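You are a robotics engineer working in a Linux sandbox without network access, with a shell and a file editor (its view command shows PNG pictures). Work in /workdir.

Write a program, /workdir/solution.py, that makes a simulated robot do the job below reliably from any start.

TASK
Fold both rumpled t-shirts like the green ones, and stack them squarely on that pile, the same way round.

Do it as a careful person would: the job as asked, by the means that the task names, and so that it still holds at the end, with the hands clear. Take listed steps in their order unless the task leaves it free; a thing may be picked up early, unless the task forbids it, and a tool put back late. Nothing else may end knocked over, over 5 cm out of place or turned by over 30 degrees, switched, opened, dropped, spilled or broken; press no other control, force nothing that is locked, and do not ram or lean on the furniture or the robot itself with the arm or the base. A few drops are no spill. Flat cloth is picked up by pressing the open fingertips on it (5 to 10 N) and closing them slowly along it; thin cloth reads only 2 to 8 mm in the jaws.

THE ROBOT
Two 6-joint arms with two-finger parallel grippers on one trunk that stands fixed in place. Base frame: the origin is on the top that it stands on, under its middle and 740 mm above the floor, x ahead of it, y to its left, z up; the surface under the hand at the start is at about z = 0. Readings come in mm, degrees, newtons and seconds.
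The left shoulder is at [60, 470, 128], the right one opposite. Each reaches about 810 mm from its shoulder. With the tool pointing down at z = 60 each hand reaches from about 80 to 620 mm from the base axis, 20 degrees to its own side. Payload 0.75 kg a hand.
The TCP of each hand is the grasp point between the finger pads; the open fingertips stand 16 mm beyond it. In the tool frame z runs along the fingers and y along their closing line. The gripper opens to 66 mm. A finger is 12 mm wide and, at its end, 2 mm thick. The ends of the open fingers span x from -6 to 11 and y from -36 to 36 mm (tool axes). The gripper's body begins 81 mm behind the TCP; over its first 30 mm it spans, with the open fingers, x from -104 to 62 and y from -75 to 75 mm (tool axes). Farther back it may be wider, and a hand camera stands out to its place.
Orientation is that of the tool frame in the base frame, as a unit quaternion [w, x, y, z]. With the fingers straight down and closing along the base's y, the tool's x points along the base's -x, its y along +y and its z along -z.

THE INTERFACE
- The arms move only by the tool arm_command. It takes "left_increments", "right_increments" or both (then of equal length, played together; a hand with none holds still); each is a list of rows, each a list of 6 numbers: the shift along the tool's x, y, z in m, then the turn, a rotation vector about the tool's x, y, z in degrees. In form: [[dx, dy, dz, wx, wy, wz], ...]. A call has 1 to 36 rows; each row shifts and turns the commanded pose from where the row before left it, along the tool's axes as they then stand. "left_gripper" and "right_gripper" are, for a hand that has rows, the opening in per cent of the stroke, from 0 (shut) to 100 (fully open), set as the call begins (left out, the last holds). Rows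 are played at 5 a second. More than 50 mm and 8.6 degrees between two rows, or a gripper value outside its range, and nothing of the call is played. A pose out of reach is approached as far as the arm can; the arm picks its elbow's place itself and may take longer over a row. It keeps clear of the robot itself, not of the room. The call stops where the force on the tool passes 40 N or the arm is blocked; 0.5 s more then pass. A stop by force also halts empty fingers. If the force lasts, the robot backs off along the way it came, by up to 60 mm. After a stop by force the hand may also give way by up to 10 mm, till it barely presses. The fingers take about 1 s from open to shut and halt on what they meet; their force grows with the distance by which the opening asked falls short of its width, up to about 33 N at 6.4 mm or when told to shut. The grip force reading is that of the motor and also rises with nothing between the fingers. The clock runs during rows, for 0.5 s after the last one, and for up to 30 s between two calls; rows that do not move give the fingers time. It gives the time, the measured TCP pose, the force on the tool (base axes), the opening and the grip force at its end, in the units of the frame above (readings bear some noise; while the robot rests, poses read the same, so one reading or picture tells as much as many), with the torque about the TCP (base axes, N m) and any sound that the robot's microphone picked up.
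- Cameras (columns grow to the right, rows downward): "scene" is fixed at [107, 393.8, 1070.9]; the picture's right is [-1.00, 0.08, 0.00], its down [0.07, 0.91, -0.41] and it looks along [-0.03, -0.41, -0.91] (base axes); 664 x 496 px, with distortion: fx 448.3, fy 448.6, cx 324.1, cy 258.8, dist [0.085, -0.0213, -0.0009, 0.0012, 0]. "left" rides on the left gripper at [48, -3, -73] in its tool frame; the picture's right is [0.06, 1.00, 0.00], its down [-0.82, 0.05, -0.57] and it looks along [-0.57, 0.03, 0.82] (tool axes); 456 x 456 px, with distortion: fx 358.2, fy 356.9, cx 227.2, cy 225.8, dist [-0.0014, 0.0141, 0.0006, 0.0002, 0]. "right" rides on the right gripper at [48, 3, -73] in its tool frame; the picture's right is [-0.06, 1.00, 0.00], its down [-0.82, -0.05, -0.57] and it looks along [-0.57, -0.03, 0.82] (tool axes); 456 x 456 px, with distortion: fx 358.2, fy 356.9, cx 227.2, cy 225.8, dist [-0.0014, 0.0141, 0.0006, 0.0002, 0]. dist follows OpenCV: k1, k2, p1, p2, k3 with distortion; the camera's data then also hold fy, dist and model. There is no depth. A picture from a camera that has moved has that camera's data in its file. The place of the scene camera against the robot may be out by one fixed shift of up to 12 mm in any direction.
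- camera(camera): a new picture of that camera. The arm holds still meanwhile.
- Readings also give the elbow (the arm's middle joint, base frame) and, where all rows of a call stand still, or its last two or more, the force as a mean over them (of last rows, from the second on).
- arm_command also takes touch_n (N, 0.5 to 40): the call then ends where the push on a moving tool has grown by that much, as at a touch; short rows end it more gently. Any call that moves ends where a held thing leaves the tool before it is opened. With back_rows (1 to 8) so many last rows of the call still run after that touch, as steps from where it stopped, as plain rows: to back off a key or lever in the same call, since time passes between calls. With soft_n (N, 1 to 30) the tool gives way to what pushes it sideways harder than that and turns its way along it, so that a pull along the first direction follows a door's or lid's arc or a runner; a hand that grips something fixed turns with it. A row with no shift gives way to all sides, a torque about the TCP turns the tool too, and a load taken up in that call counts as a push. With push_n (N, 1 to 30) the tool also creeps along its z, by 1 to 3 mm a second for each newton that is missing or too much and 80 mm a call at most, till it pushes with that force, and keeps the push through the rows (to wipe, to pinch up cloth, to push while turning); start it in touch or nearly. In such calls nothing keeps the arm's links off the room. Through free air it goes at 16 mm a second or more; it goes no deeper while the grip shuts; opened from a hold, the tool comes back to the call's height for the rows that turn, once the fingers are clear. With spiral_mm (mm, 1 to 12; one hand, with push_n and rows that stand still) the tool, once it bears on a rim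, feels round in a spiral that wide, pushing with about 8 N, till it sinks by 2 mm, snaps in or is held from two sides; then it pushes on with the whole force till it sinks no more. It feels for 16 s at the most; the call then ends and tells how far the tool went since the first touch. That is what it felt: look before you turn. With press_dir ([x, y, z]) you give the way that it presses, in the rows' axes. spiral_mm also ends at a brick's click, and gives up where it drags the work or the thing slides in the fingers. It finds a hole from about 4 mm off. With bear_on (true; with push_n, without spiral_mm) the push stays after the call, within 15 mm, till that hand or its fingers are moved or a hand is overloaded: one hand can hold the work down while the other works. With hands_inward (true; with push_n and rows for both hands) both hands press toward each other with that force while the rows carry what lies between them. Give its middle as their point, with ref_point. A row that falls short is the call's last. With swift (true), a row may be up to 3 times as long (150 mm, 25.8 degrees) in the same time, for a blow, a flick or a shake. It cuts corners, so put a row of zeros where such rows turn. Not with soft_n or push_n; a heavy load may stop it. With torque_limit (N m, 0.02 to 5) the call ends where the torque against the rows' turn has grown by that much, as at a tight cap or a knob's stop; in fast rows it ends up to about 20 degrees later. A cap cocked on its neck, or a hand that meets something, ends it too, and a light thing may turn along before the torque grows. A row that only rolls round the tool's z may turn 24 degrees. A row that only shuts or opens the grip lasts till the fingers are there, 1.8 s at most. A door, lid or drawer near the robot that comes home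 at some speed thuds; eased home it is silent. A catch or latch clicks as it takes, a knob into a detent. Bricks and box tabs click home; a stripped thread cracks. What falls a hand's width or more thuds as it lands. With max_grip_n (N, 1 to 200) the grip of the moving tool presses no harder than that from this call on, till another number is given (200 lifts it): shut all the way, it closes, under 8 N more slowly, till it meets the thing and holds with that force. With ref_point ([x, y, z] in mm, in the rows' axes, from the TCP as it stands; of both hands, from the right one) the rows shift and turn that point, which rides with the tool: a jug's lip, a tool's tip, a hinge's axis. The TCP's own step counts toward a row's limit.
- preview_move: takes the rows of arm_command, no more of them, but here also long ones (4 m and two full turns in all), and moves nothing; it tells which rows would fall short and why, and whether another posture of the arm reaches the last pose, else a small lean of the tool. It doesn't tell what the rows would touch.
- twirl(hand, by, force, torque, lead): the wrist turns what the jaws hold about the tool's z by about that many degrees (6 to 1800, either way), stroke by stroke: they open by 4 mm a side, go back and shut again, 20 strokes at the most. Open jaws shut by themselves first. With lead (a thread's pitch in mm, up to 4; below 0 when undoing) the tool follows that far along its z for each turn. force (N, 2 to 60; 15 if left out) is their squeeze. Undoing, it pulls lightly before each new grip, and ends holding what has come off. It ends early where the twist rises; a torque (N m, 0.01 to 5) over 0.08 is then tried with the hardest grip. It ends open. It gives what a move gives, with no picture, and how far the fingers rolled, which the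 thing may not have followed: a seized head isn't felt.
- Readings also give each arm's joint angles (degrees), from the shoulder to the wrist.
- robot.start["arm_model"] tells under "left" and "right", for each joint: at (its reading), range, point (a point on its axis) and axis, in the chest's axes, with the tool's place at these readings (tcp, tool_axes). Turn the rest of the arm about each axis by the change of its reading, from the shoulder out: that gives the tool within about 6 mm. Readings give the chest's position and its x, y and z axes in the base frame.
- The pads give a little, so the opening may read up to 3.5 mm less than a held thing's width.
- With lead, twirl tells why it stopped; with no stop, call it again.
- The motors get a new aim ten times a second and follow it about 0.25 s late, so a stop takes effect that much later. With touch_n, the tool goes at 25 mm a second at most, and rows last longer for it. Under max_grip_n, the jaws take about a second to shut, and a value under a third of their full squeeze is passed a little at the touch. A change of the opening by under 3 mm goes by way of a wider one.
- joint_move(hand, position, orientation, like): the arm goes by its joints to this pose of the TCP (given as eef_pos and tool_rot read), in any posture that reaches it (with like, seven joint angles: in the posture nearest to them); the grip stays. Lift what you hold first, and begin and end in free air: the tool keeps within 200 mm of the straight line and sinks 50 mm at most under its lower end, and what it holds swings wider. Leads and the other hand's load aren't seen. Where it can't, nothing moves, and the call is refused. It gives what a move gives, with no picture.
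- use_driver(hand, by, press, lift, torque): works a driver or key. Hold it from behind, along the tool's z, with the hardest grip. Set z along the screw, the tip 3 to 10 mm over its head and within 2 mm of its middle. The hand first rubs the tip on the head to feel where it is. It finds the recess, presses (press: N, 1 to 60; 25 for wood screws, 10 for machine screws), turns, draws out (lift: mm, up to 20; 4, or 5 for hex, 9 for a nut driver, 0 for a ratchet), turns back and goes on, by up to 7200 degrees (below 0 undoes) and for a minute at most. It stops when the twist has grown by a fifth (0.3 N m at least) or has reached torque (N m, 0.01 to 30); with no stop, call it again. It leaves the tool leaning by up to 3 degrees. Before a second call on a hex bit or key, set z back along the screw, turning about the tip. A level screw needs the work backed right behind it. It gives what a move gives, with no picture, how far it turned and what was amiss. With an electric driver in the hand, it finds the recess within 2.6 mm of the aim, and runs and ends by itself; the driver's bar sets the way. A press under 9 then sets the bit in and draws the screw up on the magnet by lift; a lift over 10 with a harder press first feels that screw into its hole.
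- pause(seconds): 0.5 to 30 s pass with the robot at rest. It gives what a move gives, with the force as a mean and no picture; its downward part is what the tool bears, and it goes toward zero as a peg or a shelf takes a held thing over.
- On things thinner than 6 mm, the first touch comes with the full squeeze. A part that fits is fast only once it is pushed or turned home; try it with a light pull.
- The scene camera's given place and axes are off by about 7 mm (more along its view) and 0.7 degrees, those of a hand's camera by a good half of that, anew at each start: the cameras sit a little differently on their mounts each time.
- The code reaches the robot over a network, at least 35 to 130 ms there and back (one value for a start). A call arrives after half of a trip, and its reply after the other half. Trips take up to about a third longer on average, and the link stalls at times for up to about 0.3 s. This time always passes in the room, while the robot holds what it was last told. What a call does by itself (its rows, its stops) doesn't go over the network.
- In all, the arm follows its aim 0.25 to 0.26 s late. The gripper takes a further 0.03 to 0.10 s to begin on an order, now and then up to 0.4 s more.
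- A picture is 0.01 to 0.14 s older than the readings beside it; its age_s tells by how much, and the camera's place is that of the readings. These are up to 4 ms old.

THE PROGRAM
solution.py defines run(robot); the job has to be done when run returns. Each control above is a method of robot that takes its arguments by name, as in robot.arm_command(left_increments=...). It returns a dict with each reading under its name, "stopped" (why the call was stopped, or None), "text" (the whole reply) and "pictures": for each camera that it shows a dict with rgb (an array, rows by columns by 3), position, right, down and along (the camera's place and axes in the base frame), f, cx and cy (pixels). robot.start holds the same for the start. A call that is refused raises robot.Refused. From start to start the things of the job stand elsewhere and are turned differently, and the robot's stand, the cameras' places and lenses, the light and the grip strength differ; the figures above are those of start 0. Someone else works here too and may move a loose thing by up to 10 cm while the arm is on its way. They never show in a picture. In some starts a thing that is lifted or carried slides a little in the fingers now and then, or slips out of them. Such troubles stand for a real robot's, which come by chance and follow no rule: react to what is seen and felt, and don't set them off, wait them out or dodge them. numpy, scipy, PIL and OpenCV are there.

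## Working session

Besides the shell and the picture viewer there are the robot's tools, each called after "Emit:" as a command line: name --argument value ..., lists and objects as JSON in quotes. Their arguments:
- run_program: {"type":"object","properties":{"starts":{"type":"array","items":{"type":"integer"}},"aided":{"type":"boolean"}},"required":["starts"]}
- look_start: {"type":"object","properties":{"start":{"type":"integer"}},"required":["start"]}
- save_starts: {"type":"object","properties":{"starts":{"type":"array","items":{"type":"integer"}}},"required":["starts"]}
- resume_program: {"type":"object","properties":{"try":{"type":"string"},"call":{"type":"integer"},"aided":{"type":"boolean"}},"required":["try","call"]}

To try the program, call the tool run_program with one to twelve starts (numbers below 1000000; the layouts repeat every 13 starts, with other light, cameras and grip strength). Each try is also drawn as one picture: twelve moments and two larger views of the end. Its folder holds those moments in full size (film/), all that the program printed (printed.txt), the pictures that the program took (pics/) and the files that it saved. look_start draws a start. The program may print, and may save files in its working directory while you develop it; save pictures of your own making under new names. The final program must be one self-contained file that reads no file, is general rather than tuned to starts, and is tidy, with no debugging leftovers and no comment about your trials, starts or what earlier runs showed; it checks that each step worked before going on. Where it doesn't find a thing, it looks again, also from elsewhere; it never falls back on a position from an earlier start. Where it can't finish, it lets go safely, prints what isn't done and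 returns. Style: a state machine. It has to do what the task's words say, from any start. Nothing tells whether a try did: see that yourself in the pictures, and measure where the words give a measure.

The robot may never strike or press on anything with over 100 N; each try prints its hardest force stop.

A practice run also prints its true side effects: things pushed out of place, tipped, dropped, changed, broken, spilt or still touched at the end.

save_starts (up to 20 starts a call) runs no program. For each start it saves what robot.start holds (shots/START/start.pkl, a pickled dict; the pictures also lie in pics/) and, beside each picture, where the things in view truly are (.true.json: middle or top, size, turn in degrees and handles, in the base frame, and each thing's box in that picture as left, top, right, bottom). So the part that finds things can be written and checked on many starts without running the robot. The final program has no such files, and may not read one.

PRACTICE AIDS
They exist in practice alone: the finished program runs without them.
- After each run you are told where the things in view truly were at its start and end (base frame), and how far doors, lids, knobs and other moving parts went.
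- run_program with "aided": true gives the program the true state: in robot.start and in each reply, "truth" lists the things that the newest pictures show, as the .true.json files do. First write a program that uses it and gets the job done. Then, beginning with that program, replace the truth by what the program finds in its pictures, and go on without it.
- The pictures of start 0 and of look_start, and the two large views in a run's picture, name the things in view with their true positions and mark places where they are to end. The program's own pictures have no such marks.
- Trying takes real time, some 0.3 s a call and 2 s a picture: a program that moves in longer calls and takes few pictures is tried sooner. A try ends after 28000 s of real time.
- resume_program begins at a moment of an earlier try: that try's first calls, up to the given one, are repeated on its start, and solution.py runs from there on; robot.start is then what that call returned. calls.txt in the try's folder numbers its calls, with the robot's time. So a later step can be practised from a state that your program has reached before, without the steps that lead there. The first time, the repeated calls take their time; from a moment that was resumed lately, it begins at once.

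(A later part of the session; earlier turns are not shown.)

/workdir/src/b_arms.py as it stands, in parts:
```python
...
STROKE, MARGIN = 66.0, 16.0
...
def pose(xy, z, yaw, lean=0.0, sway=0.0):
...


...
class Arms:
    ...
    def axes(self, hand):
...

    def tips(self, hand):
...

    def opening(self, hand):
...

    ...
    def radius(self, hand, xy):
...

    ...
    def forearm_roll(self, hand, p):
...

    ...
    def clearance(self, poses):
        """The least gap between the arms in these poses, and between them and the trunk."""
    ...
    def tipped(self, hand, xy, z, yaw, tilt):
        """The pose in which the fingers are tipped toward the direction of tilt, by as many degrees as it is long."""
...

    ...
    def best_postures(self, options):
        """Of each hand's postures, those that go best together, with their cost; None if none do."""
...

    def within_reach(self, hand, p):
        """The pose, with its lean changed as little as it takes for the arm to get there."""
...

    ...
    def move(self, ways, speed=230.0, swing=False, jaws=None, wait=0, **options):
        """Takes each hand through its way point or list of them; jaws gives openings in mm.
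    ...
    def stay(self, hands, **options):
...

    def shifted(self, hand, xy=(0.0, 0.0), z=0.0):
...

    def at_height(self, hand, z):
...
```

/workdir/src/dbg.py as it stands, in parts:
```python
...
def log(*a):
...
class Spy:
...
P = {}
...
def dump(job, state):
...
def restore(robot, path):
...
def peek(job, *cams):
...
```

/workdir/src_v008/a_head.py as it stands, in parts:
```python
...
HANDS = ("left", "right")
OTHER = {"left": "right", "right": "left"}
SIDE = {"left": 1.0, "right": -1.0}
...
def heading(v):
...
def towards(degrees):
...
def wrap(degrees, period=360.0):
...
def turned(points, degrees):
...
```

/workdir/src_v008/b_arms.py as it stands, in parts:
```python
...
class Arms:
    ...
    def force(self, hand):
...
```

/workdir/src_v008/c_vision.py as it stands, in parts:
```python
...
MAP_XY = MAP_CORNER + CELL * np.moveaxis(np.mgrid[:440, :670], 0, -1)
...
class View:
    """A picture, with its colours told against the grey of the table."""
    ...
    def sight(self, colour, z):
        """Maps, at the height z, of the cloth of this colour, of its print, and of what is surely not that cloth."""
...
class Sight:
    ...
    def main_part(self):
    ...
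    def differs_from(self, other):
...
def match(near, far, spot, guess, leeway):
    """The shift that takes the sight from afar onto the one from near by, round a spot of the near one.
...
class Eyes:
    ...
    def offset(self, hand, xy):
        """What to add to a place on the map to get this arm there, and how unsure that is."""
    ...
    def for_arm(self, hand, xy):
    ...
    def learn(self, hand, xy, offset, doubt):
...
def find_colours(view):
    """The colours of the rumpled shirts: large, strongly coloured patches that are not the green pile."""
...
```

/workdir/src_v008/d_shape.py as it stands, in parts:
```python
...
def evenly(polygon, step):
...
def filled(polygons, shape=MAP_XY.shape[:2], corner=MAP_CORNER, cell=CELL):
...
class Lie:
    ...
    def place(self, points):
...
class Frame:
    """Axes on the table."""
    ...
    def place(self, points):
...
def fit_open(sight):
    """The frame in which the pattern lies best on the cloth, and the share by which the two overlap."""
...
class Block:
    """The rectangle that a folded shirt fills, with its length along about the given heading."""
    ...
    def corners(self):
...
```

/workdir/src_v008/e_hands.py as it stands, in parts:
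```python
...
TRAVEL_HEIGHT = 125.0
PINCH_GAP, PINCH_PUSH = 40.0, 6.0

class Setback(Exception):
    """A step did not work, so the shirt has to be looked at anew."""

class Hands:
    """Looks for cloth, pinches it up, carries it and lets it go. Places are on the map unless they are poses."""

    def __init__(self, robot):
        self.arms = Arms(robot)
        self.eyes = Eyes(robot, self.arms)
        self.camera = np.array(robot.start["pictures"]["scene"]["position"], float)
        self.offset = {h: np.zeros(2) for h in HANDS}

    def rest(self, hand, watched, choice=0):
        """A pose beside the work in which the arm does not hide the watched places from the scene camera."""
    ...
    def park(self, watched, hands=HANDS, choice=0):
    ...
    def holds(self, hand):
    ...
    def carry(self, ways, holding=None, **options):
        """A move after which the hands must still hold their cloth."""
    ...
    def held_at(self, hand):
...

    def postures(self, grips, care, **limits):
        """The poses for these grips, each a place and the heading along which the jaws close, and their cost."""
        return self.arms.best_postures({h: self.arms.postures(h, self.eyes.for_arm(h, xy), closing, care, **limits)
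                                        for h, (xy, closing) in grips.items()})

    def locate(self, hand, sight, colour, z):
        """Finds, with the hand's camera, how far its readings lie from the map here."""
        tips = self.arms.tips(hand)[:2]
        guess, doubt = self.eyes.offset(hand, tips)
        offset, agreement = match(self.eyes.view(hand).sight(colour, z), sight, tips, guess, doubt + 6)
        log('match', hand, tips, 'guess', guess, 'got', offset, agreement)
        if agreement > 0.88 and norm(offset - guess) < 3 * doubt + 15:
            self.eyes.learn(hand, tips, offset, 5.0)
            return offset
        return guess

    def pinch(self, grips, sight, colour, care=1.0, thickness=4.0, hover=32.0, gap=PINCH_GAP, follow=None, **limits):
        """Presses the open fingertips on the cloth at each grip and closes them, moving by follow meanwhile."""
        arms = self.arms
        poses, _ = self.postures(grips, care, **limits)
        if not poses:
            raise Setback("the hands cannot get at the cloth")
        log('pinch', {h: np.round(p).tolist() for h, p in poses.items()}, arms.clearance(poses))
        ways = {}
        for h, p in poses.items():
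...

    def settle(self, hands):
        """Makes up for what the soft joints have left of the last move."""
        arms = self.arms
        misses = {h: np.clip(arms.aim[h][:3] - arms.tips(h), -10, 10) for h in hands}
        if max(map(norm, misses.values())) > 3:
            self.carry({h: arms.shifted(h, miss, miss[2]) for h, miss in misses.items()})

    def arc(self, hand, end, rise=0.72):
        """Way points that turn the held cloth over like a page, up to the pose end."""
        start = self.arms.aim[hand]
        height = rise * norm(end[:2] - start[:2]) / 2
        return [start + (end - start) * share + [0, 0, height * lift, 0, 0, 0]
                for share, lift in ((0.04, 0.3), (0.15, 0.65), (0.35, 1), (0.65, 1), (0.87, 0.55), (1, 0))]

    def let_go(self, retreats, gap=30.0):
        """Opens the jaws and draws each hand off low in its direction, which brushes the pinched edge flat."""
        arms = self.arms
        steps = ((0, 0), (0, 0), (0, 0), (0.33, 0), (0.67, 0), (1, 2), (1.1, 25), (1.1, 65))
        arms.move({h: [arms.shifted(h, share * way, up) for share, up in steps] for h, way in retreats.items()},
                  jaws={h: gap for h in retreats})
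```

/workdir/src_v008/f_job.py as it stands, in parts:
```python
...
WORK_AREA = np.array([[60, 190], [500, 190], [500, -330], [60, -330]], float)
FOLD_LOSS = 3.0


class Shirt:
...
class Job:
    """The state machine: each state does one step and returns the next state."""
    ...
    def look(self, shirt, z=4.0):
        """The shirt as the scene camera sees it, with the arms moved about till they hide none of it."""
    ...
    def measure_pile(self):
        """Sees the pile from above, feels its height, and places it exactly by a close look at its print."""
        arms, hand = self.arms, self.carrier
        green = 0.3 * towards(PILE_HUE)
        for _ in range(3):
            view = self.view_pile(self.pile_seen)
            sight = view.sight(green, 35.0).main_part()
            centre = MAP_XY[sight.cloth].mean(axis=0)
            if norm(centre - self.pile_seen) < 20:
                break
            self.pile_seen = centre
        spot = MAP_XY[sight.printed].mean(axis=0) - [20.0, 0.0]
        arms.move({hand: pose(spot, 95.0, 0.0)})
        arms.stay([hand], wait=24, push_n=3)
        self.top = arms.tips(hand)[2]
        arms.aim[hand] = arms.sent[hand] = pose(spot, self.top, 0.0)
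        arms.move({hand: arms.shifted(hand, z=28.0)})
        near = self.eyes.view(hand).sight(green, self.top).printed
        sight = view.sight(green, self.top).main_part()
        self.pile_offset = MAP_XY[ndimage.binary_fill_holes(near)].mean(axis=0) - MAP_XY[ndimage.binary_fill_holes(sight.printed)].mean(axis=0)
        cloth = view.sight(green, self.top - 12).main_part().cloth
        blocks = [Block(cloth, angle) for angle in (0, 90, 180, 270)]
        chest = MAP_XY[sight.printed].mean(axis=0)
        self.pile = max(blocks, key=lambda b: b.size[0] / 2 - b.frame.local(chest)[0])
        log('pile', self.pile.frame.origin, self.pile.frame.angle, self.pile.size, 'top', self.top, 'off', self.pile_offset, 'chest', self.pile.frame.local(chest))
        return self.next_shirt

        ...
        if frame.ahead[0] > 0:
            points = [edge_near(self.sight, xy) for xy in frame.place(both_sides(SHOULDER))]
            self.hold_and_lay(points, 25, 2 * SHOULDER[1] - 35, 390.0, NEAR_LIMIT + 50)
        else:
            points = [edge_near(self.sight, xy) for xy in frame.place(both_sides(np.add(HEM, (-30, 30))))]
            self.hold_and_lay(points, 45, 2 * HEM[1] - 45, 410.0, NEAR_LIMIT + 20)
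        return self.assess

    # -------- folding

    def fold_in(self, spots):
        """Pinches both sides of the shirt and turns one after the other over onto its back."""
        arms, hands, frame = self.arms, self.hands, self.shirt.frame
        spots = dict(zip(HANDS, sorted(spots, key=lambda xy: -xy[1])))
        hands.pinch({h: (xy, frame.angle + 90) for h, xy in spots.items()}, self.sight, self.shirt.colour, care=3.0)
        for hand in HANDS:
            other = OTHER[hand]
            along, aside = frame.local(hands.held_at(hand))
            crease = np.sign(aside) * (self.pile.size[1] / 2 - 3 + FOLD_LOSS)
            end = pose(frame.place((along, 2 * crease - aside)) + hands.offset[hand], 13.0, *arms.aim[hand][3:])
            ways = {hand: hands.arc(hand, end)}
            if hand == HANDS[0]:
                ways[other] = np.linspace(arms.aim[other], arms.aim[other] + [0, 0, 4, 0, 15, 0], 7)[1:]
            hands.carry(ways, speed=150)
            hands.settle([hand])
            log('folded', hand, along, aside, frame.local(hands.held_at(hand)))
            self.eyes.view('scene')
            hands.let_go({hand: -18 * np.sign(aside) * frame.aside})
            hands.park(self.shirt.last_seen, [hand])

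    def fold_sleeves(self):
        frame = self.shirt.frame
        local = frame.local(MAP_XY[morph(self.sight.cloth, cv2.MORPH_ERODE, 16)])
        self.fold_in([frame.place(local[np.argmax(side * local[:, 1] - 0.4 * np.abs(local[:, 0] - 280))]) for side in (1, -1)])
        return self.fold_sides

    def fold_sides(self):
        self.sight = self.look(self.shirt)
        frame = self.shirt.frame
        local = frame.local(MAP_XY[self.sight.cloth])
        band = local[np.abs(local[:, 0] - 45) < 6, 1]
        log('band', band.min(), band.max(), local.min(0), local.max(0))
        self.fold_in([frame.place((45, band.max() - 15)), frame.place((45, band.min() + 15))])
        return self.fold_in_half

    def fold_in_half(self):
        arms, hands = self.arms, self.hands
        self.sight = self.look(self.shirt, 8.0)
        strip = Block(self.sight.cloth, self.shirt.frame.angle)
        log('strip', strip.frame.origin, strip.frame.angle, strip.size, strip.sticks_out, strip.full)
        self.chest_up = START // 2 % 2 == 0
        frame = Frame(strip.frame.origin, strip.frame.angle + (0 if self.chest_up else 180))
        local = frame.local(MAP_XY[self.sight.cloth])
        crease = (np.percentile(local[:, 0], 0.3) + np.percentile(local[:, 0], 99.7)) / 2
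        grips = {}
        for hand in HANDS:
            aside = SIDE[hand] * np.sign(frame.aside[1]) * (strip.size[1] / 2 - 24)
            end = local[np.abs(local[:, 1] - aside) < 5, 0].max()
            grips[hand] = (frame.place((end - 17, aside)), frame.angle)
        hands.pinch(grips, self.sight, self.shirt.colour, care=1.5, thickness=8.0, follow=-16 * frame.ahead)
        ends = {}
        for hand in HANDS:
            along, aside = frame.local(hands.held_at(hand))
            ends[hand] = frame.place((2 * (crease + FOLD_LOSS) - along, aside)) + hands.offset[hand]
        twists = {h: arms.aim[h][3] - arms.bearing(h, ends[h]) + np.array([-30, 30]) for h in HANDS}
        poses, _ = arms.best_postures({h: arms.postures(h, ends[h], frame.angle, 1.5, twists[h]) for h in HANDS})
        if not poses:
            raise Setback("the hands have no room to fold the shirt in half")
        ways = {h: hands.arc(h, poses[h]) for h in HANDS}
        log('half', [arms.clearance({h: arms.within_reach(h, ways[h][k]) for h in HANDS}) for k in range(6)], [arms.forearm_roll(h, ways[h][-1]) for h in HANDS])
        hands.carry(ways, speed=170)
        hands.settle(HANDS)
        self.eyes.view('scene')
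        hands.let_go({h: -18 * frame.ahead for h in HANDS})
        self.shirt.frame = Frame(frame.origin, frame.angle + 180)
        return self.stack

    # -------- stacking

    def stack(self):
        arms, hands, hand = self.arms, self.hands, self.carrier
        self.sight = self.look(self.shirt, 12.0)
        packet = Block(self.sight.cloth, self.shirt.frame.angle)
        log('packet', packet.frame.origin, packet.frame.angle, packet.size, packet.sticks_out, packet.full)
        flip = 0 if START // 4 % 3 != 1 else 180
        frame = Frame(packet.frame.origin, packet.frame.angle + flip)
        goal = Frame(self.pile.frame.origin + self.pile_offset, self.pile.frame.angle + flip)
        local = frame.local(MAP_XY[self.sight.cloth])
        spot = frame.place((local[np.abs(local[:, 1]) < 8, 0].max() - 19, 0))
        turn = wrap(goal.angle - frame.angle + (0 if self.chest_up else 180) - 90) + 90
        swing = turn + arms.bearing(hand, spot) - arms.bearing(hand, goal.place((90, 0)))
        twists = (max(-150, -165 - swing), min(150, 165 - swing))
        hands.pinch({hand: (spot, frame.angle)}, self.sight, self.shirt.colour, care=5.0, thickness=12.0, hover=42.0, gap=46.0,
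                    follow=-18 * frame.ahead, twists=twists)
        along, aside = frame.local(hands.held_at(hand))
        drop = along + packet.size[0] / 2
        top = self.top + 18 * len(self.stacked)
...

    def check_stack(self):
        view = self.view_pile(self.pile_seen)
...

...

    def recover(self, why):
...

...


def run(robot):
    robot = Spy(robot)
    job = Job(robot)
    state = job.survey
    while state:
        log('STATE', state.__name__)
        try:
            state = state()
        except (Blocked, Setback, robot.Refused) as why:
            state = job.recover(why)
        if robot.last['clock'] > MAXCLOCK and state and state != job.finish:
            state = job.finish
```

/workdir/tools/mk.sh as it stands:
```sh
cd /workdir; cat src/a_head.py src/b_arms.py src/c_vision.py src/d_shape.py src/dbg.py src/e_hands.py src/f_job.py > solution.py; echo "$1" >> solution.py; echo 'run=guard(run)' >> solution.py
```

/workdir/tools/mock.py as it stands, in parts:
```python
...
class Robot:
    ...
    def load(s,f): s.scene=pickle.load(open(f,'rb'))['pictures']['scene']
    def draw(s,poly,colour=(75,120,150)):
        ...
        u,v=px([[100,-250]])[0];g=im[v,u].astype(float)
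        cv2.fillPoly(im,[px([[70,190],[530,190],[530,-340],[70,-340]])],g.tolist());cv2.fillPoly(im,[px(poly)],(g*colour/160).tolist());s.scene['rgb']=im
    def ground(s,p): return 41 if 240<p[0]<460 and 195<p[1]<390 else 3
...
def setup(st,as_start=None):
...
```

```bash
cd /workdir && python3 - <<'E'
p='src/e_hands.py';s=open(p).read()
s=s.replace('''class Hands:''','''class Grip:
    """Where the open jaws come down, and the heading along which they close.

    With slant, the finger toward that heading stands higher. With follow, that finger keeps its place as they close.
    """

    def __init__(self, centre, closing, gap=PINCH_GAP, slant=0.0, follow=False):
        self.centre, self.closing, self.gap, self.slant = np.asarray(centre, float), closing, gap, slant
        ahead, self.raised = gap / 2 * towards(slant)
        self.shift = follow * ahead * towards(closing)


def edge_grip(edge, inward, bite, gap=PINCH_GAP, slant=0.0, follow=False):
    """A grip with one finger outside an edge and the other that far inside it."""
    return Grip(edge + (bite - gap / 2 * towards(slant)[0]) * inward, heading(inward), gap, slant, follow)


class Hands:''')
s=s.replace("PINCH_GAP, PINCH_PUSH = 40.0, 6.0","PINCH_GAP, PINCH_PUSH = 34.0, 6.0")
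s=s.replace('''        self.offset = {h: np.zeros(2) for h in HANDS}
''','''        self.offset = {h: np.zeros(2) for h in HANDS}
        self.floor = {h: 0.0 for h in HANDS}
''')
a=s.index('    def postures(self');b=s.index('    def locate')
s=s[:a]+'''    def postures(self, grips, care, **limits):
        """The poses for these grips, and their cost."""
        arms = self.arms
        return arms.best_postures({h: arms.postures(h, self.eyes.for_arm(h, g.centre), g.closing, care, g.slant, **limits)
                                   for h, g in grips.items()})

'''+s[b:]
a=s.index('    def pinch(self');b=s.index('    def settle')
s=s[:a]+'''    def touch_down(self, grips, sight, colour, care=1.0, thickness=4.0, hover=32.0, push=PINCH_PUSH, **limits):
        """Sets the open fingertips on the cloth at each grip, led by the hands' cameras."""
        arms = self.arms
        poses, _ = self.postures(grips, care, **limits)
        if not poses:
            raise Setback("the hands cannot get at the cloth")
        log('pinch', {h: np.round(p).tolist() for h, p in poses.items()}, arms.clearance(poses))
        ways = {}
        for h, p in poses.items():
            heights = [TRAVEL_HEIGHT] + [hover + grips[h].raised + up for up in (45, 15, 0)]
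            ways[h] = [arms.at_height(h, max(TRAVEL_HEIGHT, arms.aim[h][2]))] + [pose(p, z, *p[3:]) for z in heights]
        arms.move(ways, swing=True, speed=380, swift=True, jaws={h: g.gap for h, g in grips.items()})
        if self.eyes.view("scene").sight(colour, thickness).differs_from(sight):
            log('MOVED?')
        for h in grips:
            self.offset[h] = self.locate(h, sight, colour, thickness)
        for h, grip in grips.items():
            step = grip.centre - self.held_at(h)
            low = max(thickness - grip.raised, grip.raised) + 8
            ways[h] = [arms.shifted(h, step, -5), arms.shifted(h, step, low - arms.tips(h)[2])]
        arms.move(ways, speed=120)
        misses = {h: g.centre - self.held_at(h) for h, g in grips.items()}
        self.press({h: arms.shifted(h, np.clip(miss, -6, 6)) for h, miss in misses.items()}, push, wait=3 + int(thickness / 4))
        for h in grips:
            log('contact', h, 'miss', grips[h].centre - self.held_at(h), 'z', arms.tips(h)[2] - grips[h].raised, 'rematch', match(self.eyes.view(h).sight(colour, arms.tips(h)[2] + 2), sight, arms.tips(h)[:2], self.offset[h], 10.0)[0] - self.offset[h])

    def press(self, ways, push, **options):
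        """A move in which the hands also creep along their fingers till they push with this force."""
        arms = self.arms
        arms.move(ways, push_n=push, **options)
        for h in ways:
            fingers = arms.axes(h)[:, 2]
            crept = np.r_[fingers * (fingers @ (arms.tips(h) - arms.sent[h][:3]) + 1.5), 0, 0, 0]
            arms.sent[h], arms.aim[h] = arms.sent[h] + crept, arms.aim[h] + crept

    def pinch(self, grips, sight, colour, **how):
        """Presses the open fingertips on the cloth at each grip and closes them along it."""
        arms = self.arms
        self.touch_down(grips, sight, colour, **how)
        steps = 3 if any(g.shift.any() for g in grips.values()) else 1
        for left in range(steps)[::-1]:
            ways = {h: arms.shifted(h, g.shift / steps, -g.raised / steps) for h, g in grips.items()}
            arms.move(ways, speed=20, wait=0 if left else 3, jaws={h: g.gap * left / steps for h, g in grips.items()})
            if left and P.get('peek'): peek(self, *grips)
        if min(map(arms.squeeze, grips)) < 18:
            arms.stay(grips, wait=2, jaws={h: 0 for h in grips})
        for h, grip in grips.items():
            self.floor[h] = arms.tips(h)[2]
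            log('pinched', h, 'miss', grip.centre + grip.shift - self.held_at(h), arms.tips(h)[2], arms.opening(h))
        if P.get('peek'): peek(self, *grips)
        for h in grips:
            if not self.holds(h):
                raise Setback(f"the {h} hand caught no cloth")

'''+s[b:]
a=s.index('    def let_go')
s=s[:a]+'''    def let_go(self, retreats, gap=16.0):
        """Opens the jaws and draws each hand off low in its direction, which brushes the pinched edge flat."""
        arms = self.arms
        steps = ((0, 0), (0, 0), (0, 0), (0.25, 0), (0.5, 0), (0.75, 0), (1, 2), (1, 25), (1, 65))
        arms.move({h: [arms.shifted(h, share * way, up) for share, up in steps] for h, way in retreats.items()},
                  jaws={h: gap for h in retreats})
'''
open(p,'w').write(s)

p='src/f_job.py';s=open(p).read()
a=s.index('    # -------- folding');b=s.index('    def check_stack')
s=s[:a]+'''    # -------- folding

    def sides(self, frame):
        """For each hand, the sign of its side in this frame."""
        return {h: SIDE[h] * np.sign(frame.aside[1]) for h in HANDS}

    def fold_hem_corners(self):
        """Turns both corners of the hem in onto the back."""
        arms, hands, frame = self.arms, self.hands, self.shirt.frame
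        local = frame.local(MAP_XY[self.sight.cloth])
        sides, grips = self.sides(frame), {}
        for hand, side in sides.items():
            along = local[np.abs(side * local[:, 1] - 115) < 10, 0].min() + 28
            edge = frame.place((along, side * (side * local[np.abs(local[:, 0] - along) < 5, 1]).max()))
            grips[hand] = edge_grip(edge, -side * frame.aside, 22.0, slant=5.0)
        hands.pinch(grips, self.sight, self.shirt.colour, care=5.0)
        collar = self.eyes.for_arm("left", frame.place((local[:, 0].max(), 0)))
        pull = np.clip(COLLAR_LINE - collar[0], 0, 40)
        ways = {}
        for hand, side in sides.items():
            along, aside = frame.local(hands.held_at(hand))
            log('hem held', along, aside)
            start = arms.shifted(hand, -pull * frame.ahead, 6)
            end = frame.place((along - pull + 10, 2 * side * self.crease - aside)) + hands.offset[hand]
            end = arms.tipped(hand, end, hands.floor[hand] + 9, start[3], -24 * side * frame.aside)
            ways[hand] = [start] + hands.arc(start, end)
        hands.carry(ways, speed=120)
        hands.settle(HANDS)
        peek(self)
        hands.let_go({h: -12 * side * frame.aside for h, side in sides.items()})
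        self.shirt.frame = Frame(frame.place((-pull, 0)), frame.angle)
        return self.fold_sleeves

    def fold_sleeves(self):
        """Pinches both cuffs and turns one side after the other over onto the back."""
        arms, hands, frame = self.arms, self.hands, self.shirt.frame
        self.sight = self.look(self.shirt)
        local = frame.local(MAP_XY[self.sight.cloth])
        sides, grips = self.sides(frame), {}
        for hand, side in sides.items():
            edge = frame.place((278, side * (side * local[np.abs(local[:, 0] - 278) < 3, 1]).max()))
            grips[hand] = edge_grip(edge, -side * frame.aside, 26.0, gap=38.0)
        hands.pinch(grips, self.sight, self.shirt.colour, care=3.0)
        held = {h: frame.local(hands.held_at(h)) for h in HANDS}
        for hand, height in zip(HANDS, (10.0, 17.0)):
            other, (along, aside) = OTHER[hand], held[hand]
            end = frame.place((along, 2 * sides[hand] * self.crease - aside)) + hands.offset[hand]
            ways = {hand: hands.arc(arms.aim[hand], pose(end, hands.floor[hand] + height, *arms.aim[hand][3:]), 0.6)}
            if hand == HANDS[0]:
                ways[other] = np.linspace(arms.aim[other], arms.aim[other] + [0, 0, 4, 0, 10, 0], 7)[1:]
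            hands.carry(ways, speed=150)
            hands.settle([hand])
            log('folded', hand, along, aside, frame.local(hands.held_at(hand)))
            peek(self, 'scene')
            hands.let_go({hand: -30 * sides[hand] * frame.aside})
            hands.park(self.shirt.last_seen, [hand])
        return self.fold_in_half

    def fold_in_half(self):
        arms, hands = self.arms, self.hands
        self.sight = self.look(self.shirt, 8.0)
        strip = Block(self.sight.cloth, self.shirt.frame.angle)
        log('strip', strip.frame.origin, strip.frame.angle, strip.size, strip.sticks_out, strip.full)
        frame = strip.frame
        local = frame.local(MAP_XY[self.sight.cloth])
        hem, neck = np.percentile(local[:, 0], [0.3, 99.9])
        crease = neck - max((neck - hem) / 2, self.pile.size[0] - 4) - FOLD_LOSS
        grips = {}
        for hand, side in self.sides(frame).items():
            aside = side * (strip.size[1] / 2 - 20)
            end = local[np.abs(local[:, 1] - aside) < 3, 0].max()
            grips[hand] = edge_grip(frame.place((end, aside)), -frame.ahead, 32.0, gap=42.0, follow=True)
        hands.pinch(grips, self.sight, self.shirt.colour, care=1.5, thickness=8.0)
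        ways = {}
        for hand in HANDS:
            along, aside = frame.local(hands.held_at(hand))
            end = frame.place((2 * crease - along, aside)) + hands.offset[hand]
            tilt = arms.tilt(hand) - 15 * frame.aside * self.sides(frame)[hand] * 0.3 + 15 * frame.ahead
            ways[hand] = hands.arc(arms.aim[hand], arms.tipped(hand, end, hands.floor[hand] + 12, arms.aim[hand][3], tilt), P.get('rise', 0.45))
        log('half', [round(arms.clearance({h: arms.within_reach(h, ways[h][k]) for h in HANDS})) for k in range(6)], [arms.forearm_roll(h, ways[h][-1]) for h in HANDS])
        hands.carry({h: w[:4] for h, w in ways.items()}, speed=170)
        peek(self)
        hands.carry({h: w[4:] for h, w in ways.items()}, speed=170)
        hands.settle(HANDS)
        peek(self)
        hands.let_go({h: -38 * frame.ahead for h in HANDS}, gap=20.0)
        self.shirt.frame = Frame(frame.origin, frame.angle + 180)
        return self.turn_packet

    # -------- stacking

    def look_at_packet(self):
        self.sight = self.look(self.shirt, 12.0)
        packet = Block(self.sight.cloth, self.shirt.frame.angle)
        log('packet', packet.frame.origin, packet.frame.angle, packet.size, packet.sticks_out, packet.full)
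        return packet

    def turn_packet(self):
        """Slides the folded shirt round on the table under the open fingertips."""
        arms, hands = self.arms, self.hands
        packet = self.look_at_packet()
        turn = wrap(self.pile.frame.angle - packet.frame.angle)
        hand = min(HANDS, key=lambda h: arms.radius(h, packet.frame.origin))
        grip = Grip(packet.frame.origin, packet.frame.angle, gap=STROKE)
        hands.touch_down({hand: grip}, self.sight, self.shirt.colour, care=0.0, thickness=20.0, hover=60.0, push=P.get('spin_n', 4),
                         twists=(-turn / 2 - 10, -turn / 2 + 10))
        for _ in range(3):
            hands.press({hand: arms.aim[hand] + [0, 0, 0, turn / 3, 0, 0]}, P.get('spin_n', 4))
            peek(self, 'scene', hand)
        arms.move({hand: arms.shifted(hand, z=60)})
        self.shirt.frame = Frame(packet.frame.origin, packet.frame.angle + turn)
        return self.stack

    def stack(self):
        """Takes the folded shirt by both sides near its open end, and drapes it onto the pile from the far edge."""
        arms, hands = self.arms, self.hands
        packet = self.look_at_packet()
        frame = packet.frame
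        if packet.full < 0.9 or abs(wrap(frame.angle - 180)) > 30:
            return self.finish
        local = frame.local(MAP_XY[self.sight.cloth])
        sides, grips = self.sides(frame), {}
        along = packet.size[0] / 2 - P.get('back', 42)
        for hand, side in sides.items():
            edge = frame.place((along, side * (side * local[np.abs(local[:, 0] - along) < 5, 1]).max()))
            grips[hand] = edge_grip(edge, -side * frame.aside, P.get('bite', 28.0), gap=46.0, slant=P.get('slant', 25.0), follow=True)
        hands.pinch(grips, self.sight, self.shirt.colour, care=10.0, thickness=12.0, hover=40.0)
        held = {h: frame.local(hands.held_at(h)) for h in HANDS}
        start, tilts = dict(arms.aim), {h: arms.tilt(h) for h in HANDS}
        goal = Frame(self.pile.frame.origin + self.pile_offset, self.pile.frame.angle)
        turn = wrap(goal.angle - frame.angle)
        drop = along + packet.size[0] / 2
        top = self.top + 18 * len(self.stacked)

        def over_pile(hand, back, up):
            return arms.tipped(hand, goal.place(held[hand] - [back, 0]), hands.floor[hand] + top + up, start[hand][3] + turn,
                               turned(tilts[hand], turn))

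        hands.carry({h: [arms.shifted(h, -0.2 * drop * frame.ahead, 0.5 * drop), arms.shifted(h, -0.65 * drop * frame.ahead, top + drop + 15)]
                     for h in HANDS}, speed=150)
        peek(self)
        hands.carry({h: over_pile(h, 0.75 * drop, drop + 15) for h in HANDS}, speed=170, wait=2)
        peek(self)
        hands.carry({h: [over_pile(h, 0.7 * drop, 0.75 * drop), over_pile(h, 0.35 * drop, 0.5 * drop)] for h in HANDS}, speed=100)
        peek(self)
        hands.carry({h: [over_pile(h, 0.1 * drop, 0.22 * drop), over_pile(h, 0, 6)] for h in HANDS}, speed=100)
        hands.settle(HANDS)
        peek(self)
        hands.let_go({h: 35 * side * goal.aside for h, side in sides.items()}, gap=30.0)
        hands.park(evenly(self.pile.corners(), 30.0), ["right"])
        return self.check_stack

'''+s[b:]
s=s.replace("FOLD_LOSS = 3.0","FOLD_LOSS = 3.0\nCOLLAR_LINE = 72.0")
s=s.replace('''        arms.move({hand: pose(spot, 95.0, 0.0)})
        arms.stay([hand], wait=24, push_n=3)
        self.top = arms.tips(hand)[2]
        arms.aim[hand] = arms.sent[hand] = pose(spot, self.top, 0.0)
''','''        arms.move({hand: pose(spot, 85.0, 0.0)})
        for _ in range(8):
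            self.top = arms.tips(hand)[2]
            self.hands.press({hand: arms.aim[hand]}, PINCH_PUSH, wait=5)
            if self.top - arms.tips(hand)[2] < 4:
                break
        self.top = arms.tips(hand)[2]
''')
s=s.replace("        log('pile', self.pile","        self.crease = self.pile.size[1] / 2 - 3 + FOLD_LOSS\n        log('pile', self.pile")
a=s.index('def run(robot)')
s=s[:a]+'''def run(robot):
    robot = Spy(robot)
    if RESUME:
        job, state = RESUME(robot) if callable(RESUME) else restore(robot, RESUME)
    else:
        job = Job(robot)
        state = job.survey
    while state:
        log('STATE', state.__name__)
        dump(job, state)
        try:
            state = state()
        except (Blocked, Setback, robot.Refused) as why:
            state = job.recover(why)
        if (robot.last['clock'] > MAXCLOCK or state and state.__name__ in P.get('stop', ())) and state and state != job.finish:
            state = job.finish
'''
open(p,'w').write(s)
p='src/e_hands.py';s=open(p).read()
s=s.replace('''    def arc(self, hand, end, rise=0.72):
        """Way points that turn the held cloth over like a page, up to the pose end."""
        start = self.arms.aim[hand]
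''','''    def arc(self, start, end, rise=0.72):
        """Way points that turn the held cloth over like a page, from one pose to another."""
''')
open(p,'w').write(s)
E
cat > src/r13.py <<'E'
def RESUME(robot):
    now = robot.start
    d='/workdir/runs/008_start13/rec/'
    robot.start = pickle.load(open(d+'000_start.pkl','rb'))
    job = Job(robot); A = job.arms
    A.reading = robot.last = pickle.load(open(d+'091_scene.pkl','rb')); robot.n = 91
    for h in HANDS: A.aim[h] = A.sent[h] = pose(A.shoulder[h][:2] + [320, 0], 200, 0)
    for h,xy,o in (('left',(147,214),(-20,-21)),('right',(287,-104),(-12.5,-18)),('left',(259,40),(-16.5,-17)),('left',(408,58),(-15,-20)),('right',(364,-209),(-12,-18)),('right',(407,-184),(-10.6,-17))): job.eyes.learn(h,xy,o,5.0)
    view = View(robot.start['pictures']['scene'])
    colour = [c for c in find_colours(view) if c[1] > 0][0]
    job.sight = View(A.reading['pictures']['scene']).sight(colour, 4.0).main_part()
    job.shirt = Shirt(colour, job.sight.cloth); job.shirt.frame = fit_open(job.sight)[0]
    job.pile = Block(filled([np.array([[250,204],[449,204],[449,384],[250,384]])]), 180); job.pile_offset = np.array([-8., -6.]); job.top = 41.0
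    job.pile_seen = np.array([350., 294.]); job.carrier = 'left'; job.crease = 90.0
    return job, job.fold_hem_corners
E
sh tools/mk.sh "$(cat src/r13.py)
LIMIT=1;MAXCLOCK=400;P=dict(peek=1,stop=('assess',))"; cat /tmp/m1.py
```

```text
import sys;sys.path.insert(0,'/workdir/tools')
from mock import *
V=int(sys.argv[1]);G,r,J,go=setup(7,V)
fs=sorted(glob.glob('/workdir/runs/007_start7/rec/*scene.pkl'));r.load(fs[0])
for s in 'survey measure_pile next_shirt'.split(): go(s)
if V==12:
    for s in 'make_room assess unfurl'.split(): go(s)
    r.load(fs[4]);go('assess');go('open_out');r.load(fs[6]);go('assess');go('open_out')
for F in (G['Frame']((95,-58),2),G['Frame']((480,-58),178)):
    r.draw(F.place(G['PATTERN']));go('assess')
    if V==12: go('turn_over');go('assess')
    go('fold_sleeves');go('fold_sides')
    r.draw(F.place([[0,90],[365,90],[385,50],[385,-50],[365,-90],[0,-90]]));go('fold_in_half')
    r.draw(J.shirt.frame.place([[0,90],[195,90],[195,-90],[0,-90]]));go('stack')
go('finish')
```

```bash
cd /workdir && ls shots; cat > /tmp/m2.py <<'E'
import sys;sys.path.insert(0,'/workdir/tools')
from mock import *
G,r,J,go=setup(7,13)
fs=sorted(glob.glob('/workdir/runs/007_start7/rec/*scene.pkl'));r.load(fs[0])
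for s in 'survey measure_pile next_shirt'.split(): go(s)
F=G['Frame']((425,-47),182)
r.draw(F.place(G['PATTERN']));go('assess');go('fold_hem_corners');F=J.shirt.frame
r.draw(F.place(G['PATTERN']));go('fold_sleeves')
r.draw(F.place([[0,90],[365,90],[385,50],[385,-50],[365,-90],[0,-90]]));go('fold_in_half')
r.draw(J.shirt.frame.place([[0,90],[195,90],[195,-90],[0,-90]]));go('turn_packet');go('stack');go('check_stack')
go('finish')
E
python3 /tmp/m2.py; grep -v '#' /tmp/mock_start13/log.txt | cut -c1-200
```

```text
0
1
10
11
12
13
14
15
16
17
18
19
2
3
4
5
6
7
8
9
survey -> measure_pile sim 1 cpu 0.3
measure_pile -> next_shirt sim 8 cpu 0.4
next_shirt -> make_room sim 0 cpu 0.0
assess -> fold_sleeves sim 1 cpu 0.3
fold_hem_corners -> fold_sleeves sim 13 cpu 1.2
fold_sleeves -> fold_in_half sim 25 cpu 1.5
fold_in_half -> SETBACK the hands cannot get at the cloth sim 0 cpu 0.3
turn_packet -> stack sim 10 cpu 0.6
   WARN clear 46 strain 0 twist 60 roll 88 {'left': [429.0, 328.0, 202.0, 1.0, 9.0, -23.0], 'right': [432.0, 217.0, 203.0, 1.0, 82.0, 13.0]}
   WARN clear 74 strain 0 twist 64 roll 75 {'left': [368.0, 327.0, 111.0, 1.0, 11.0, -23.0], 'right': [370.0, 216.0, 111.0, 1.0, 58.0, 12.0]}
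stack -> check_stack sim 27 cpu 1.5
[    0]       text: 
[    0]       text: 
[    1]       text: 
[    1]       text: 
[    1]       text: 
[    1]       text: 
[    1] pile [369.9, 271.3] -178.6 [195.9, 191.0] top 41.0 off [0.9, -0.2] chest [-19.3, -13.8]
[    1]       text: 
[    1] look 121236.0 0.04
[    1] open? 0.98 [426.6, -46.0] -177.78 print 0.0 widths [288.9, 290.2, 290.9] extent [-1.0, -229.9] [389.0, 228.3]
[    1] pinch {'left': [393.0, 91.0, 22.0, 2.0, 4.0, -3.0], 'right': [405.0, -187.0, 22.0, 2.0, 3.0, 4.0]} 124.06
[    1]       text: 
[    1] match left [393.5, 91.1] guess [0.0, 0.0] got [2.0, 2.0] 0.99
[    2] match right [404.7, -186.8] guess [1.1, 1.1] got [1.1, -0.9] 1.0
[    2]       text: 
[    2]       text: 
[    2] contact left miss [0.0, 0.6] z 1.48 rematch [0.0, 0.0]
[    2] contact right miss [0.1, -0.6] z 1.48 rematch [0.0, 0.0]
[    2]       text: 
[    2]       text: 
[    2] pinched left miss [0.0, 0.6] 1.46 3
[    2] pinched right miss [0.1, -0.6] 1.46 3
[    2] hem held 27.8 -137.58
[    2] hem held 27.35 139.26
[    2]       text: 
[    2]       text: 
[    2]       text: 
[    2] look 121140.0 0.01
[    3] pinch {'left': [175.0, 155.0, 22.0, 2.0, 0.0, 0.0], 'right': [191.0, -266.0, 22.0, 2.0, 0.0, 0.0]} 148.87
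[    3]       text: 
[    3] match left [175.0, 154.8] guess [1.7, 1.7] got [1.7, 3.7] 0.95
[    3] match right [190.6, -265.8] guess [0.9, -0.3] got [-1.1, -2.3] 0.99
[    3]       text: 
[    3]       text: 
[    3] contact left miss [0.0, 0.0] z 3.0 rematch [0.0, 0.0]
[    3] contact right miss [0.0, -0.0] z 3.0 rematch [0.0, 0.0]
[    3]       text: 
[    3]       text: 
[    3] pinched left miss [0.0, 0.0] 3.0 3
[    3] pinched right miss [0.0, -0.0] 3.0 3
[    4]       text: 
[    4] folded left 278.03 -208.67 [278.2, 17.6]
[    4]       text: 
[    4]       text: 
[    4]       text: 
[    4] folded right 278.0 209.56 [278.0, -18.5]
[    4]       text: 
[    4]       text: 
[    4] look 74196.0 0.04
[    4] strip [262.3, -52.9] -177.78 [395.7, 182.4] 27.84 0.98
[    4] look 35292.0 0.0
[    4] packet [361.7, -49.9] -177.49 [195.1, 181.0] 2.11 1.0
[    4] pinch {'right': [363.0, -50.0, 22.0, 54.0, 0.0, 0.0]} 260.11
[    4]       text: 
[    4] match right [362.6, -50.2] guess [0.9, -0.4] got [0.9, -0.4] 1.0
[    4]       text: 
[    4]       text: 
[    5] contact right miss [-0.0, -0.0] z 3.0 rematch [0.0, 0.0]
[    5]       text: 
[    5]       text: 
[    5]       text: 
[    5]       text: 
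[    5]       text: 
[    5] look 35292.0 0.0
[    5] packet [361.7, -49.9] -177.49 [195.1, 181.0] 2.11 1.0
[    5] pinch {'left': [304.0, 33.0, 22.0, 3.0, 22.0, -11.0], 'right': [310.0, -136.0, 22.0, 3.0, 19.0, 16.0]} 100.3
[    5]       text: 
[    5] match left [304.0, 33.4] guess [1.7, 2.2] got [-0.3, 8.2] 0.99
[    5] match right [310.4, -135.8] guess [0.4, -0.8] got [-1.6, -2.8] 0.99
[    5]       text: 
[    5]       text: 
[    5] contact left miss [-0.3, 6.9] z -6.72 rematch [2.0, -2.0]
[    5] contact right miss [0.3, -6.8] z -6.72 rematch [2.0, 2.0]
[    5]       text: 
[    6]       text: 
[    6]       text: 
[    6]       text: 
[    6] pinched left miss [-0.5, 6.8] -6.59 3
[    6] pinched right miss [0.2, -6.7] -6.58 3
[    6]       text: 
[    6]       text: 
[    6]       text: 
[    6]       text: 
[    6]       text: 
[    6]       text: 
[    6]       text: Traceback (most recent call last):
  File "/tmp/m2.py", line 10, in <module>
    r.draw(J.shirt.frame.place([[0,90],[195,90],[195,-90],[0,-90]]));go('turn_packet');go('stack');go('check_stack')
                                                                                                   ~~^^^^^^^^^^^^^^^
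  File "/workdir/tools/mock.py", line 66, in go
    try: nx=getattr(J,name)();nx=nx and nx.__name__
            ~~~~~~~~~~~~~~~^^
  File "/workdir/solution.py", line 1323, in check_stack
    block = Block(view.sight(self.shirt.colour, self.top + 18 * len(self.stacked) + 8).main_part().cloth, self.pile.frame.angle)
  File "/workdir/solution.py", line 666, in __init__
    line = outline(mask)
  File "/workdir/solution.py", line 325, in outline
    return MAP_CORNER + CELL * max(contours, key=cv2.contourArea)[:, 0, ::-1]
                               ~~~^^^^^^^^^^^^^^^^^^^^^^^^^^^^^^^
ValueError: max() iterable argument is empty
```

```bash
cd /workdir && cat > /tmp/m3.py <<'E'
import sys;sys.path.insert(0,'/workdir/tools')
from mock import *
G,r,J,go=setup(7,13);A=J.arms
for x in (80,95,110):
  for yc in (-20,-50,-70):
    for w in (70,):
        o={h:A.postures(h,np.array([x,yc+G['SIDE'][h]*w]),0,1.5) for h in G['HANDS']}
        t=time.time();p,c=A.best_postures(o)
        print(x,yc,[len(v) for v in o.values()],p and {h:p[h].round().tolist()[3:] for h in p},c,p and A.clearance(p),round(time.time()-t,2))
E
python3 /tmp/m3.py
```

```text
80 -20 [40, 72] {'left': [-90.0, 20.0, -1.0], 'right': [90.0, 30.0, 2.0]} 1300.8254830090427 20.876554137517786 0.04
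80 -50 [5, 101] {'left': [-165.0, 9.0, -39.0], 'right': [90.0, 20.0, 1.0]} 10738.69463887796 18.102705456755075 0.01
80 -70 [1, 111] {'left': [-180.0, -2.0, -50.0], 'right': [90.0, 10.0, 1.0]} 15177.828127664847 17.490666646784675 0.0
95 -20 [55, 93] {'left': [-90.0, 30.0, -2.0], 'right': [90.0, 20.0, 2.0]} 1302.5192543749652 20.876554137517772 0.08
95 -50 [44, 113] {'left': [-90.0, 20.0, -2.0], 'right': [90.0, 30.0, 3.0]} 1302.6195052993435 20.876554137517786 0.04
95 -70 [40, 121] {'left': [-90.0, 30.0, -2.0], 'right': [90.0, 20.0, 2.0]} 1302.7395504891547 20.818602136340985 0.02
110 -20 [81, 105] {'left': [-90.0, 20.0, -2.0], 'right': [90.0, 30.0, 4.0]} 1305.1139028763737 20.876554137517786 0.12
110 -50 [63, 119] {'left': [-90.0, 20.0, -2.0], 'right': [90.0, 30.0, 4.0]} 1305.3148297831979 20.876554137517786 0.07
110 -70 [56, 124] {'left': [-90.0, 20.0, -2.0], 'right': [90.0, 30.0, 4.0]} 1305.5552060225364 19.025138961122423 0.06
```

```bash
cd /workdir && python3 - <<'E'
p='src/f_job.py';s=open(p).read()
s=s.replace("COLLAR_LINE = 72.0","COLLAR_LINE = 80.0").replace("np.clip(COLLAR_LINE - collar[0], 0, 40)","np.clip(COLLAR_LINE - collar[0], 0, 45)")
s=s.replace('''            return arms.tipped(hand, goal.place(held[hand] - [back, 0]), hands.floor[hand] + top + up, start[hand][3] + turn,
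                               turned(tilts[hand], turn))
''','''            p = arms.tipped(hand, goal.place(held[hand] - [back, 0]), hands.floor[hand] + top + up, start[hand][3] + turn,
                            turned(tilts[hand], turn))
            p[5] *= hand == self.carrier
            return p
''')
open(p,'w').write(s)
E
sed -i 's/\[\[70,190\],\[530,190\],\[530,-340\],\[70,-340\]\]/[[30,190],[530,190],[530,-340],[30,-340]]/' tools/mock.py
sh tools/mk.sh "$(cat src/r13.py)
LIMIT=1;MAXCLOCK=400;P=dict(peek=1,stop=('assess',))"; sed -i "s/;go('check_stack')//" /tmp/m2.py; python3 /tmp/m2.py; grep -e half -e 'pinch ' /tmp/mock_start13/log.txt
```

```text
survey -> measure_pile sim 1 cpu 0.4
measure_pile -> next_shirt sim 8 cpu 0.5
next_shirt -> make_room sim 0 cpu 0.0
assess -> fold_sleeves sim 1 cpu 0.4
fold_hem_corners -> fold_sleeves sim 13 cpu 1.3
fold_sleeves -> fold_in_half sim 25 cpu 1.4
fold_in_half -> turn_packet sim 17 cpu 1.8
turn_packet -> stack sim 16 cpu 0.8
stack -> check_stack sim 28 cpu 2.1
finish -> None sim 1 cpu 0.1
[    2] pinch {'left': [393.0, 91.0, 22.0, 2.0, 4.0, -3.0], 'right': [405.0, -187.0, 22.0, 2.0, 3.0, 4.0]} 124.06
[    3] pinch {'left': [183.0, 155.0, 22.0, 2.0, 0.0, 0.0], 'right': [198.0, -266.0, 22.0, 2.0, 0.0, 0.0]} 154.23
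[    4] pinch {'left': [102.0, 13.0, 22.0, -88.0, 30.0, -2.0], 'right': [106.0, -130.0, 22.0, 92.0, 20.0, 3.0]} 23.59
[    6] half [13, 10, 9, 16, 27, 35] [40.91471267678054, 30.421712416943308]
[    6] pinch {'right': [373.0, -52.0, 22.0, -28.0, 0.0, 0.0]} 265.66
[    7] pinch {'left': [314.0, 33.0, 22.0, 2.0, 22.0, -12.0], 'right': [319.0, -138.0, 22.0, 2.0, 19.0, 16.0]} 102.07
```

```bash
cd /workdir && sed -i 's/15 \* frame.aside \* self.sides(frame)\[hand\] \* 0.3/8 * frame.aside * self.sides(frame)[hand]/' src/f_job.py && sh tools/mk.sh "$(cat src/r13.py)
LIMIT=1;MAXCLOCK=400;P=dict(peek=1,stop=('assess',))"; ls runs | tail -14
```

```text
007_start8
007_start9
008_start12
008_start13
008_start14
008_start15
008_start16
008_start17
008_start18
008_start19
008_start20
008_start21
008_start22
008_start23
```

Emit:
resume_program --try "008_start13" --call 91 --aided true

```text
start 13: the program ran to its end; ended at 162 s after 15 calls; force stops 0; side effects: none; picture: runs/009_start13/film.png
truly, at the start (base frame, mm): yellow t-shirt middle [265.0, -373.0, 22.0], its own corners (two of the hem, then the upper outer ends) [[300.0, -359.0, 6.0], [317.0, -372.0, 2.0], [253.0, -318.0, 3.0], [328.0, -432.0, 1.0]], the middle of its top edge [220.0, -383.0, 4.0], 25% lying open; blue t-shirt middle [33.0, 242.0, 22.0], its own corners (two of the hem, then the upper outer ends) [[116.0, 265.0, 2.0], [22.0, 325.0, 1.0], [-33.0, 300.0, 1.0], [145.0, 197.0, 1.0]], the middle of its top edge [-28.0, 232.0, 2.0], 25% lying open; folded green t-shirt middle [350.0, 294.0, 30.0], turned 91.0 degrees; folded green t-shirt middle [344.0, 288.0, 10.0], turned 89.0 degrees; grey plug middle [433.0, -706.0, 6.0], turned 0.0 degrees; red plug middle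 [292.0, -699.0, 7.0], turned 0.0 degrees; blue plug middle [386.0, -731.0, 7.0], turned 0.0 degrees; black plug middle [339.0, -741.0, 6.0], turned 0.0 degrees
truly, at the end (base frame, mm): yellow t-shirt middle [335.0, -473.0, 20.0], its own corners (two of the hem, then the upper outer ends) [[361.0, -454.0, 6.0], [376.0, -466.0, 2.0], [329.0, -401.0, 2.0], [389.0, -524.0, 1.0]], the middle of its top edge [279.0, -472.0, 4.0], 25% lying open; blue t-shirt middle [232.0, -54.0, 3.0], its own corners (two of the hem, then the upper outer ends) [[433.0, 90.0, 2.0], [430.0, -181.0, 10.0], [137.0, -276.0, 6.0], [134.0, 167.0, 5.0]], the middle of its top edge [56.0, -56.0, 2.0], 97% lying open; folded green t-shirt middle [350.0, 294.0, 30.0], turned 91.0 degrees; folded green t-shirt middle [344.0, 288.0, 10.0], turned 89.0 degrees; grey plug middle [433.0, -706.0, 6.0], turned 0.0 degrees; red plug middle [292.0, -699.0, 7.0], turned 0.0 degrees; blue plug middle [386.0, -731.0, 7.0], turned 0.0 degrees; black plug middle [339.0, -741.0, 6.0], turned 0.0 degrees
```

```bash
cd /workdir; cut -c1-220 runs/009_start13/log.txt; ls runs/009_start13 runs/009_start13/rec; head -3 runs/009_start13/calls.txt; tail -3 runs/009_start13/calls.txt; python3 tools/raw.py 4 400 009_13:98,99,101,102
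```

```text
[  728] STATE fold_hem_corners
[  728] pinch {'left': [394.0, 94.0, 22.0, 2.0, 4.0, -3.0], 'right': [408.0, -184.0, 22.0, 2.0, 3.0, 4.0]} 124.38
[  732]    #92 t=150.9 l n=10 p=[384.4, 114.2, 42.5] F=[1.2, -0.6, 1.4] o=33.8 ff=0.1 swift=True left_gripper=52 right_gripper=52 
[  732]    #92 t=150.9 r n=10 p=[411.4, -187.6, 45.9] F=[-0.7, 0.1, 2.5] o=34.3 ff=0.1 swift=True left_gripper=52 right_gripper=52 
[  733]    #93 pic scene
[  734]    #94 pic left
[  734] match left [382.1, 113.7] guess [-15.9, -19.2] got [-13.9, -21.2] 0.99
[  735]    #95 pic right
[  735] match right [409.3, -186.6] guess [-10.9, -17.1] got [-10.9, -17.1] 0.99
[  739]    #96 t=152.8 l n=3 p=[396.8, 97.2, 22.0] F=[-3.6, 4.1, 3.5] o=33.7 ff=0.0  
[  739]    #96 t=152.8 r n=3 p=[410.2, -188.7, 26.8] F=[0.3, 0.2, 1.9] o=34.3 ff=0.1  
[  748]    #97 t=154.6 l n=5 p=[399.7, 91.3, 21.7] F=[-4.1, 4.1, 6.4] o=33.6 ff=0.1 push_n=6 
[  748]    #97 t=154.6 r n=5 p=[409.2, -185.0, 16.5] F=[-3.7, -3.9, 13.2] o=34.7 ff=0.9 push_n=6 
[  750]    #98 pic left
[  750] contact left miss [-1.9, 0.7] z 4.26 rematch [6.0, -6.0]
[  752]    #99 pic right
[  752] contact right miss [0.6, -0.3] z -0.93 rematch [2.0, 0.0]
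[  761]    #100 t=156.5 l n=4 p=[397.4, 86.0, 21.4] F=[-1.6, 3.2, 8.0] o=0.0 ff=25.6 left_gripper=0 right_gripper=0 
[  761]    #100 t=156.5 r n=4 p=[410.0, -181.0, 16.5] F=[-1.0, -1.4, 12.8] o=2.2 ff=32.8 left_gripper=0 right_gripper=0 
[  761] pinched left miss [0.5, 6.2] 5.46 0.0
[  761] pinched right miss [-0.3, -4.5] 0.55 2.2
[  762]    #101 pic left
[  764]    #102 pic right
[  764] SETBACK Setback('the left hand caught no cloth')
[  766]    #103 pic scene
[  779]    #104 t=159.6 l n=1 p=[403.1, 90.5, 22.0] F=[-2.7, 4.0, 9.4] o=65.8 ff=0.0 left_gripper=100 right_gripper=100 
[  779]    #104 t=159.6 r n=1 p=[407.3, -172.5, 18.6] F=[0.1, 3.5, 2.5] o=65.4 ff=0.1 left_gripper=100 right_gripper=100 
[  779] STATE finish
[  784]    #105 t=161.8 l n=8 p=[380.0, 474.6, 236.8] F=[3.1, 0.0, 1.4] o=66.0 ff=0.1 swift=True 
[  784]    #105 t=161.8 r n=8 p=[389.1, -472.4, 210.8] F=[3.8, -0.3, 0.4] o=65.8 ff=0.0 swift=True 
[  785]    #106 pic scene
runs/009_start13:
calls.txt
film
film.png
log.txt
pics
printed.txt
rec
solution.py

runs/009_start13/rec:
000_start.pkl
093_scene.pkl
094_left.pkl
095_right.pkl
098_left.pkl
099_right.pkl
101_left.pkl
102_right.pkl
103_scene.pkl
106_scene.pkl
state_091.gz
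state_104.gz
1 1.1 s arm_command
2 1.2 s camera
3 3.5 s arm_command
104 159.6 s arm_command
105 161.8 s arm_command
106 162.0 s camera
```

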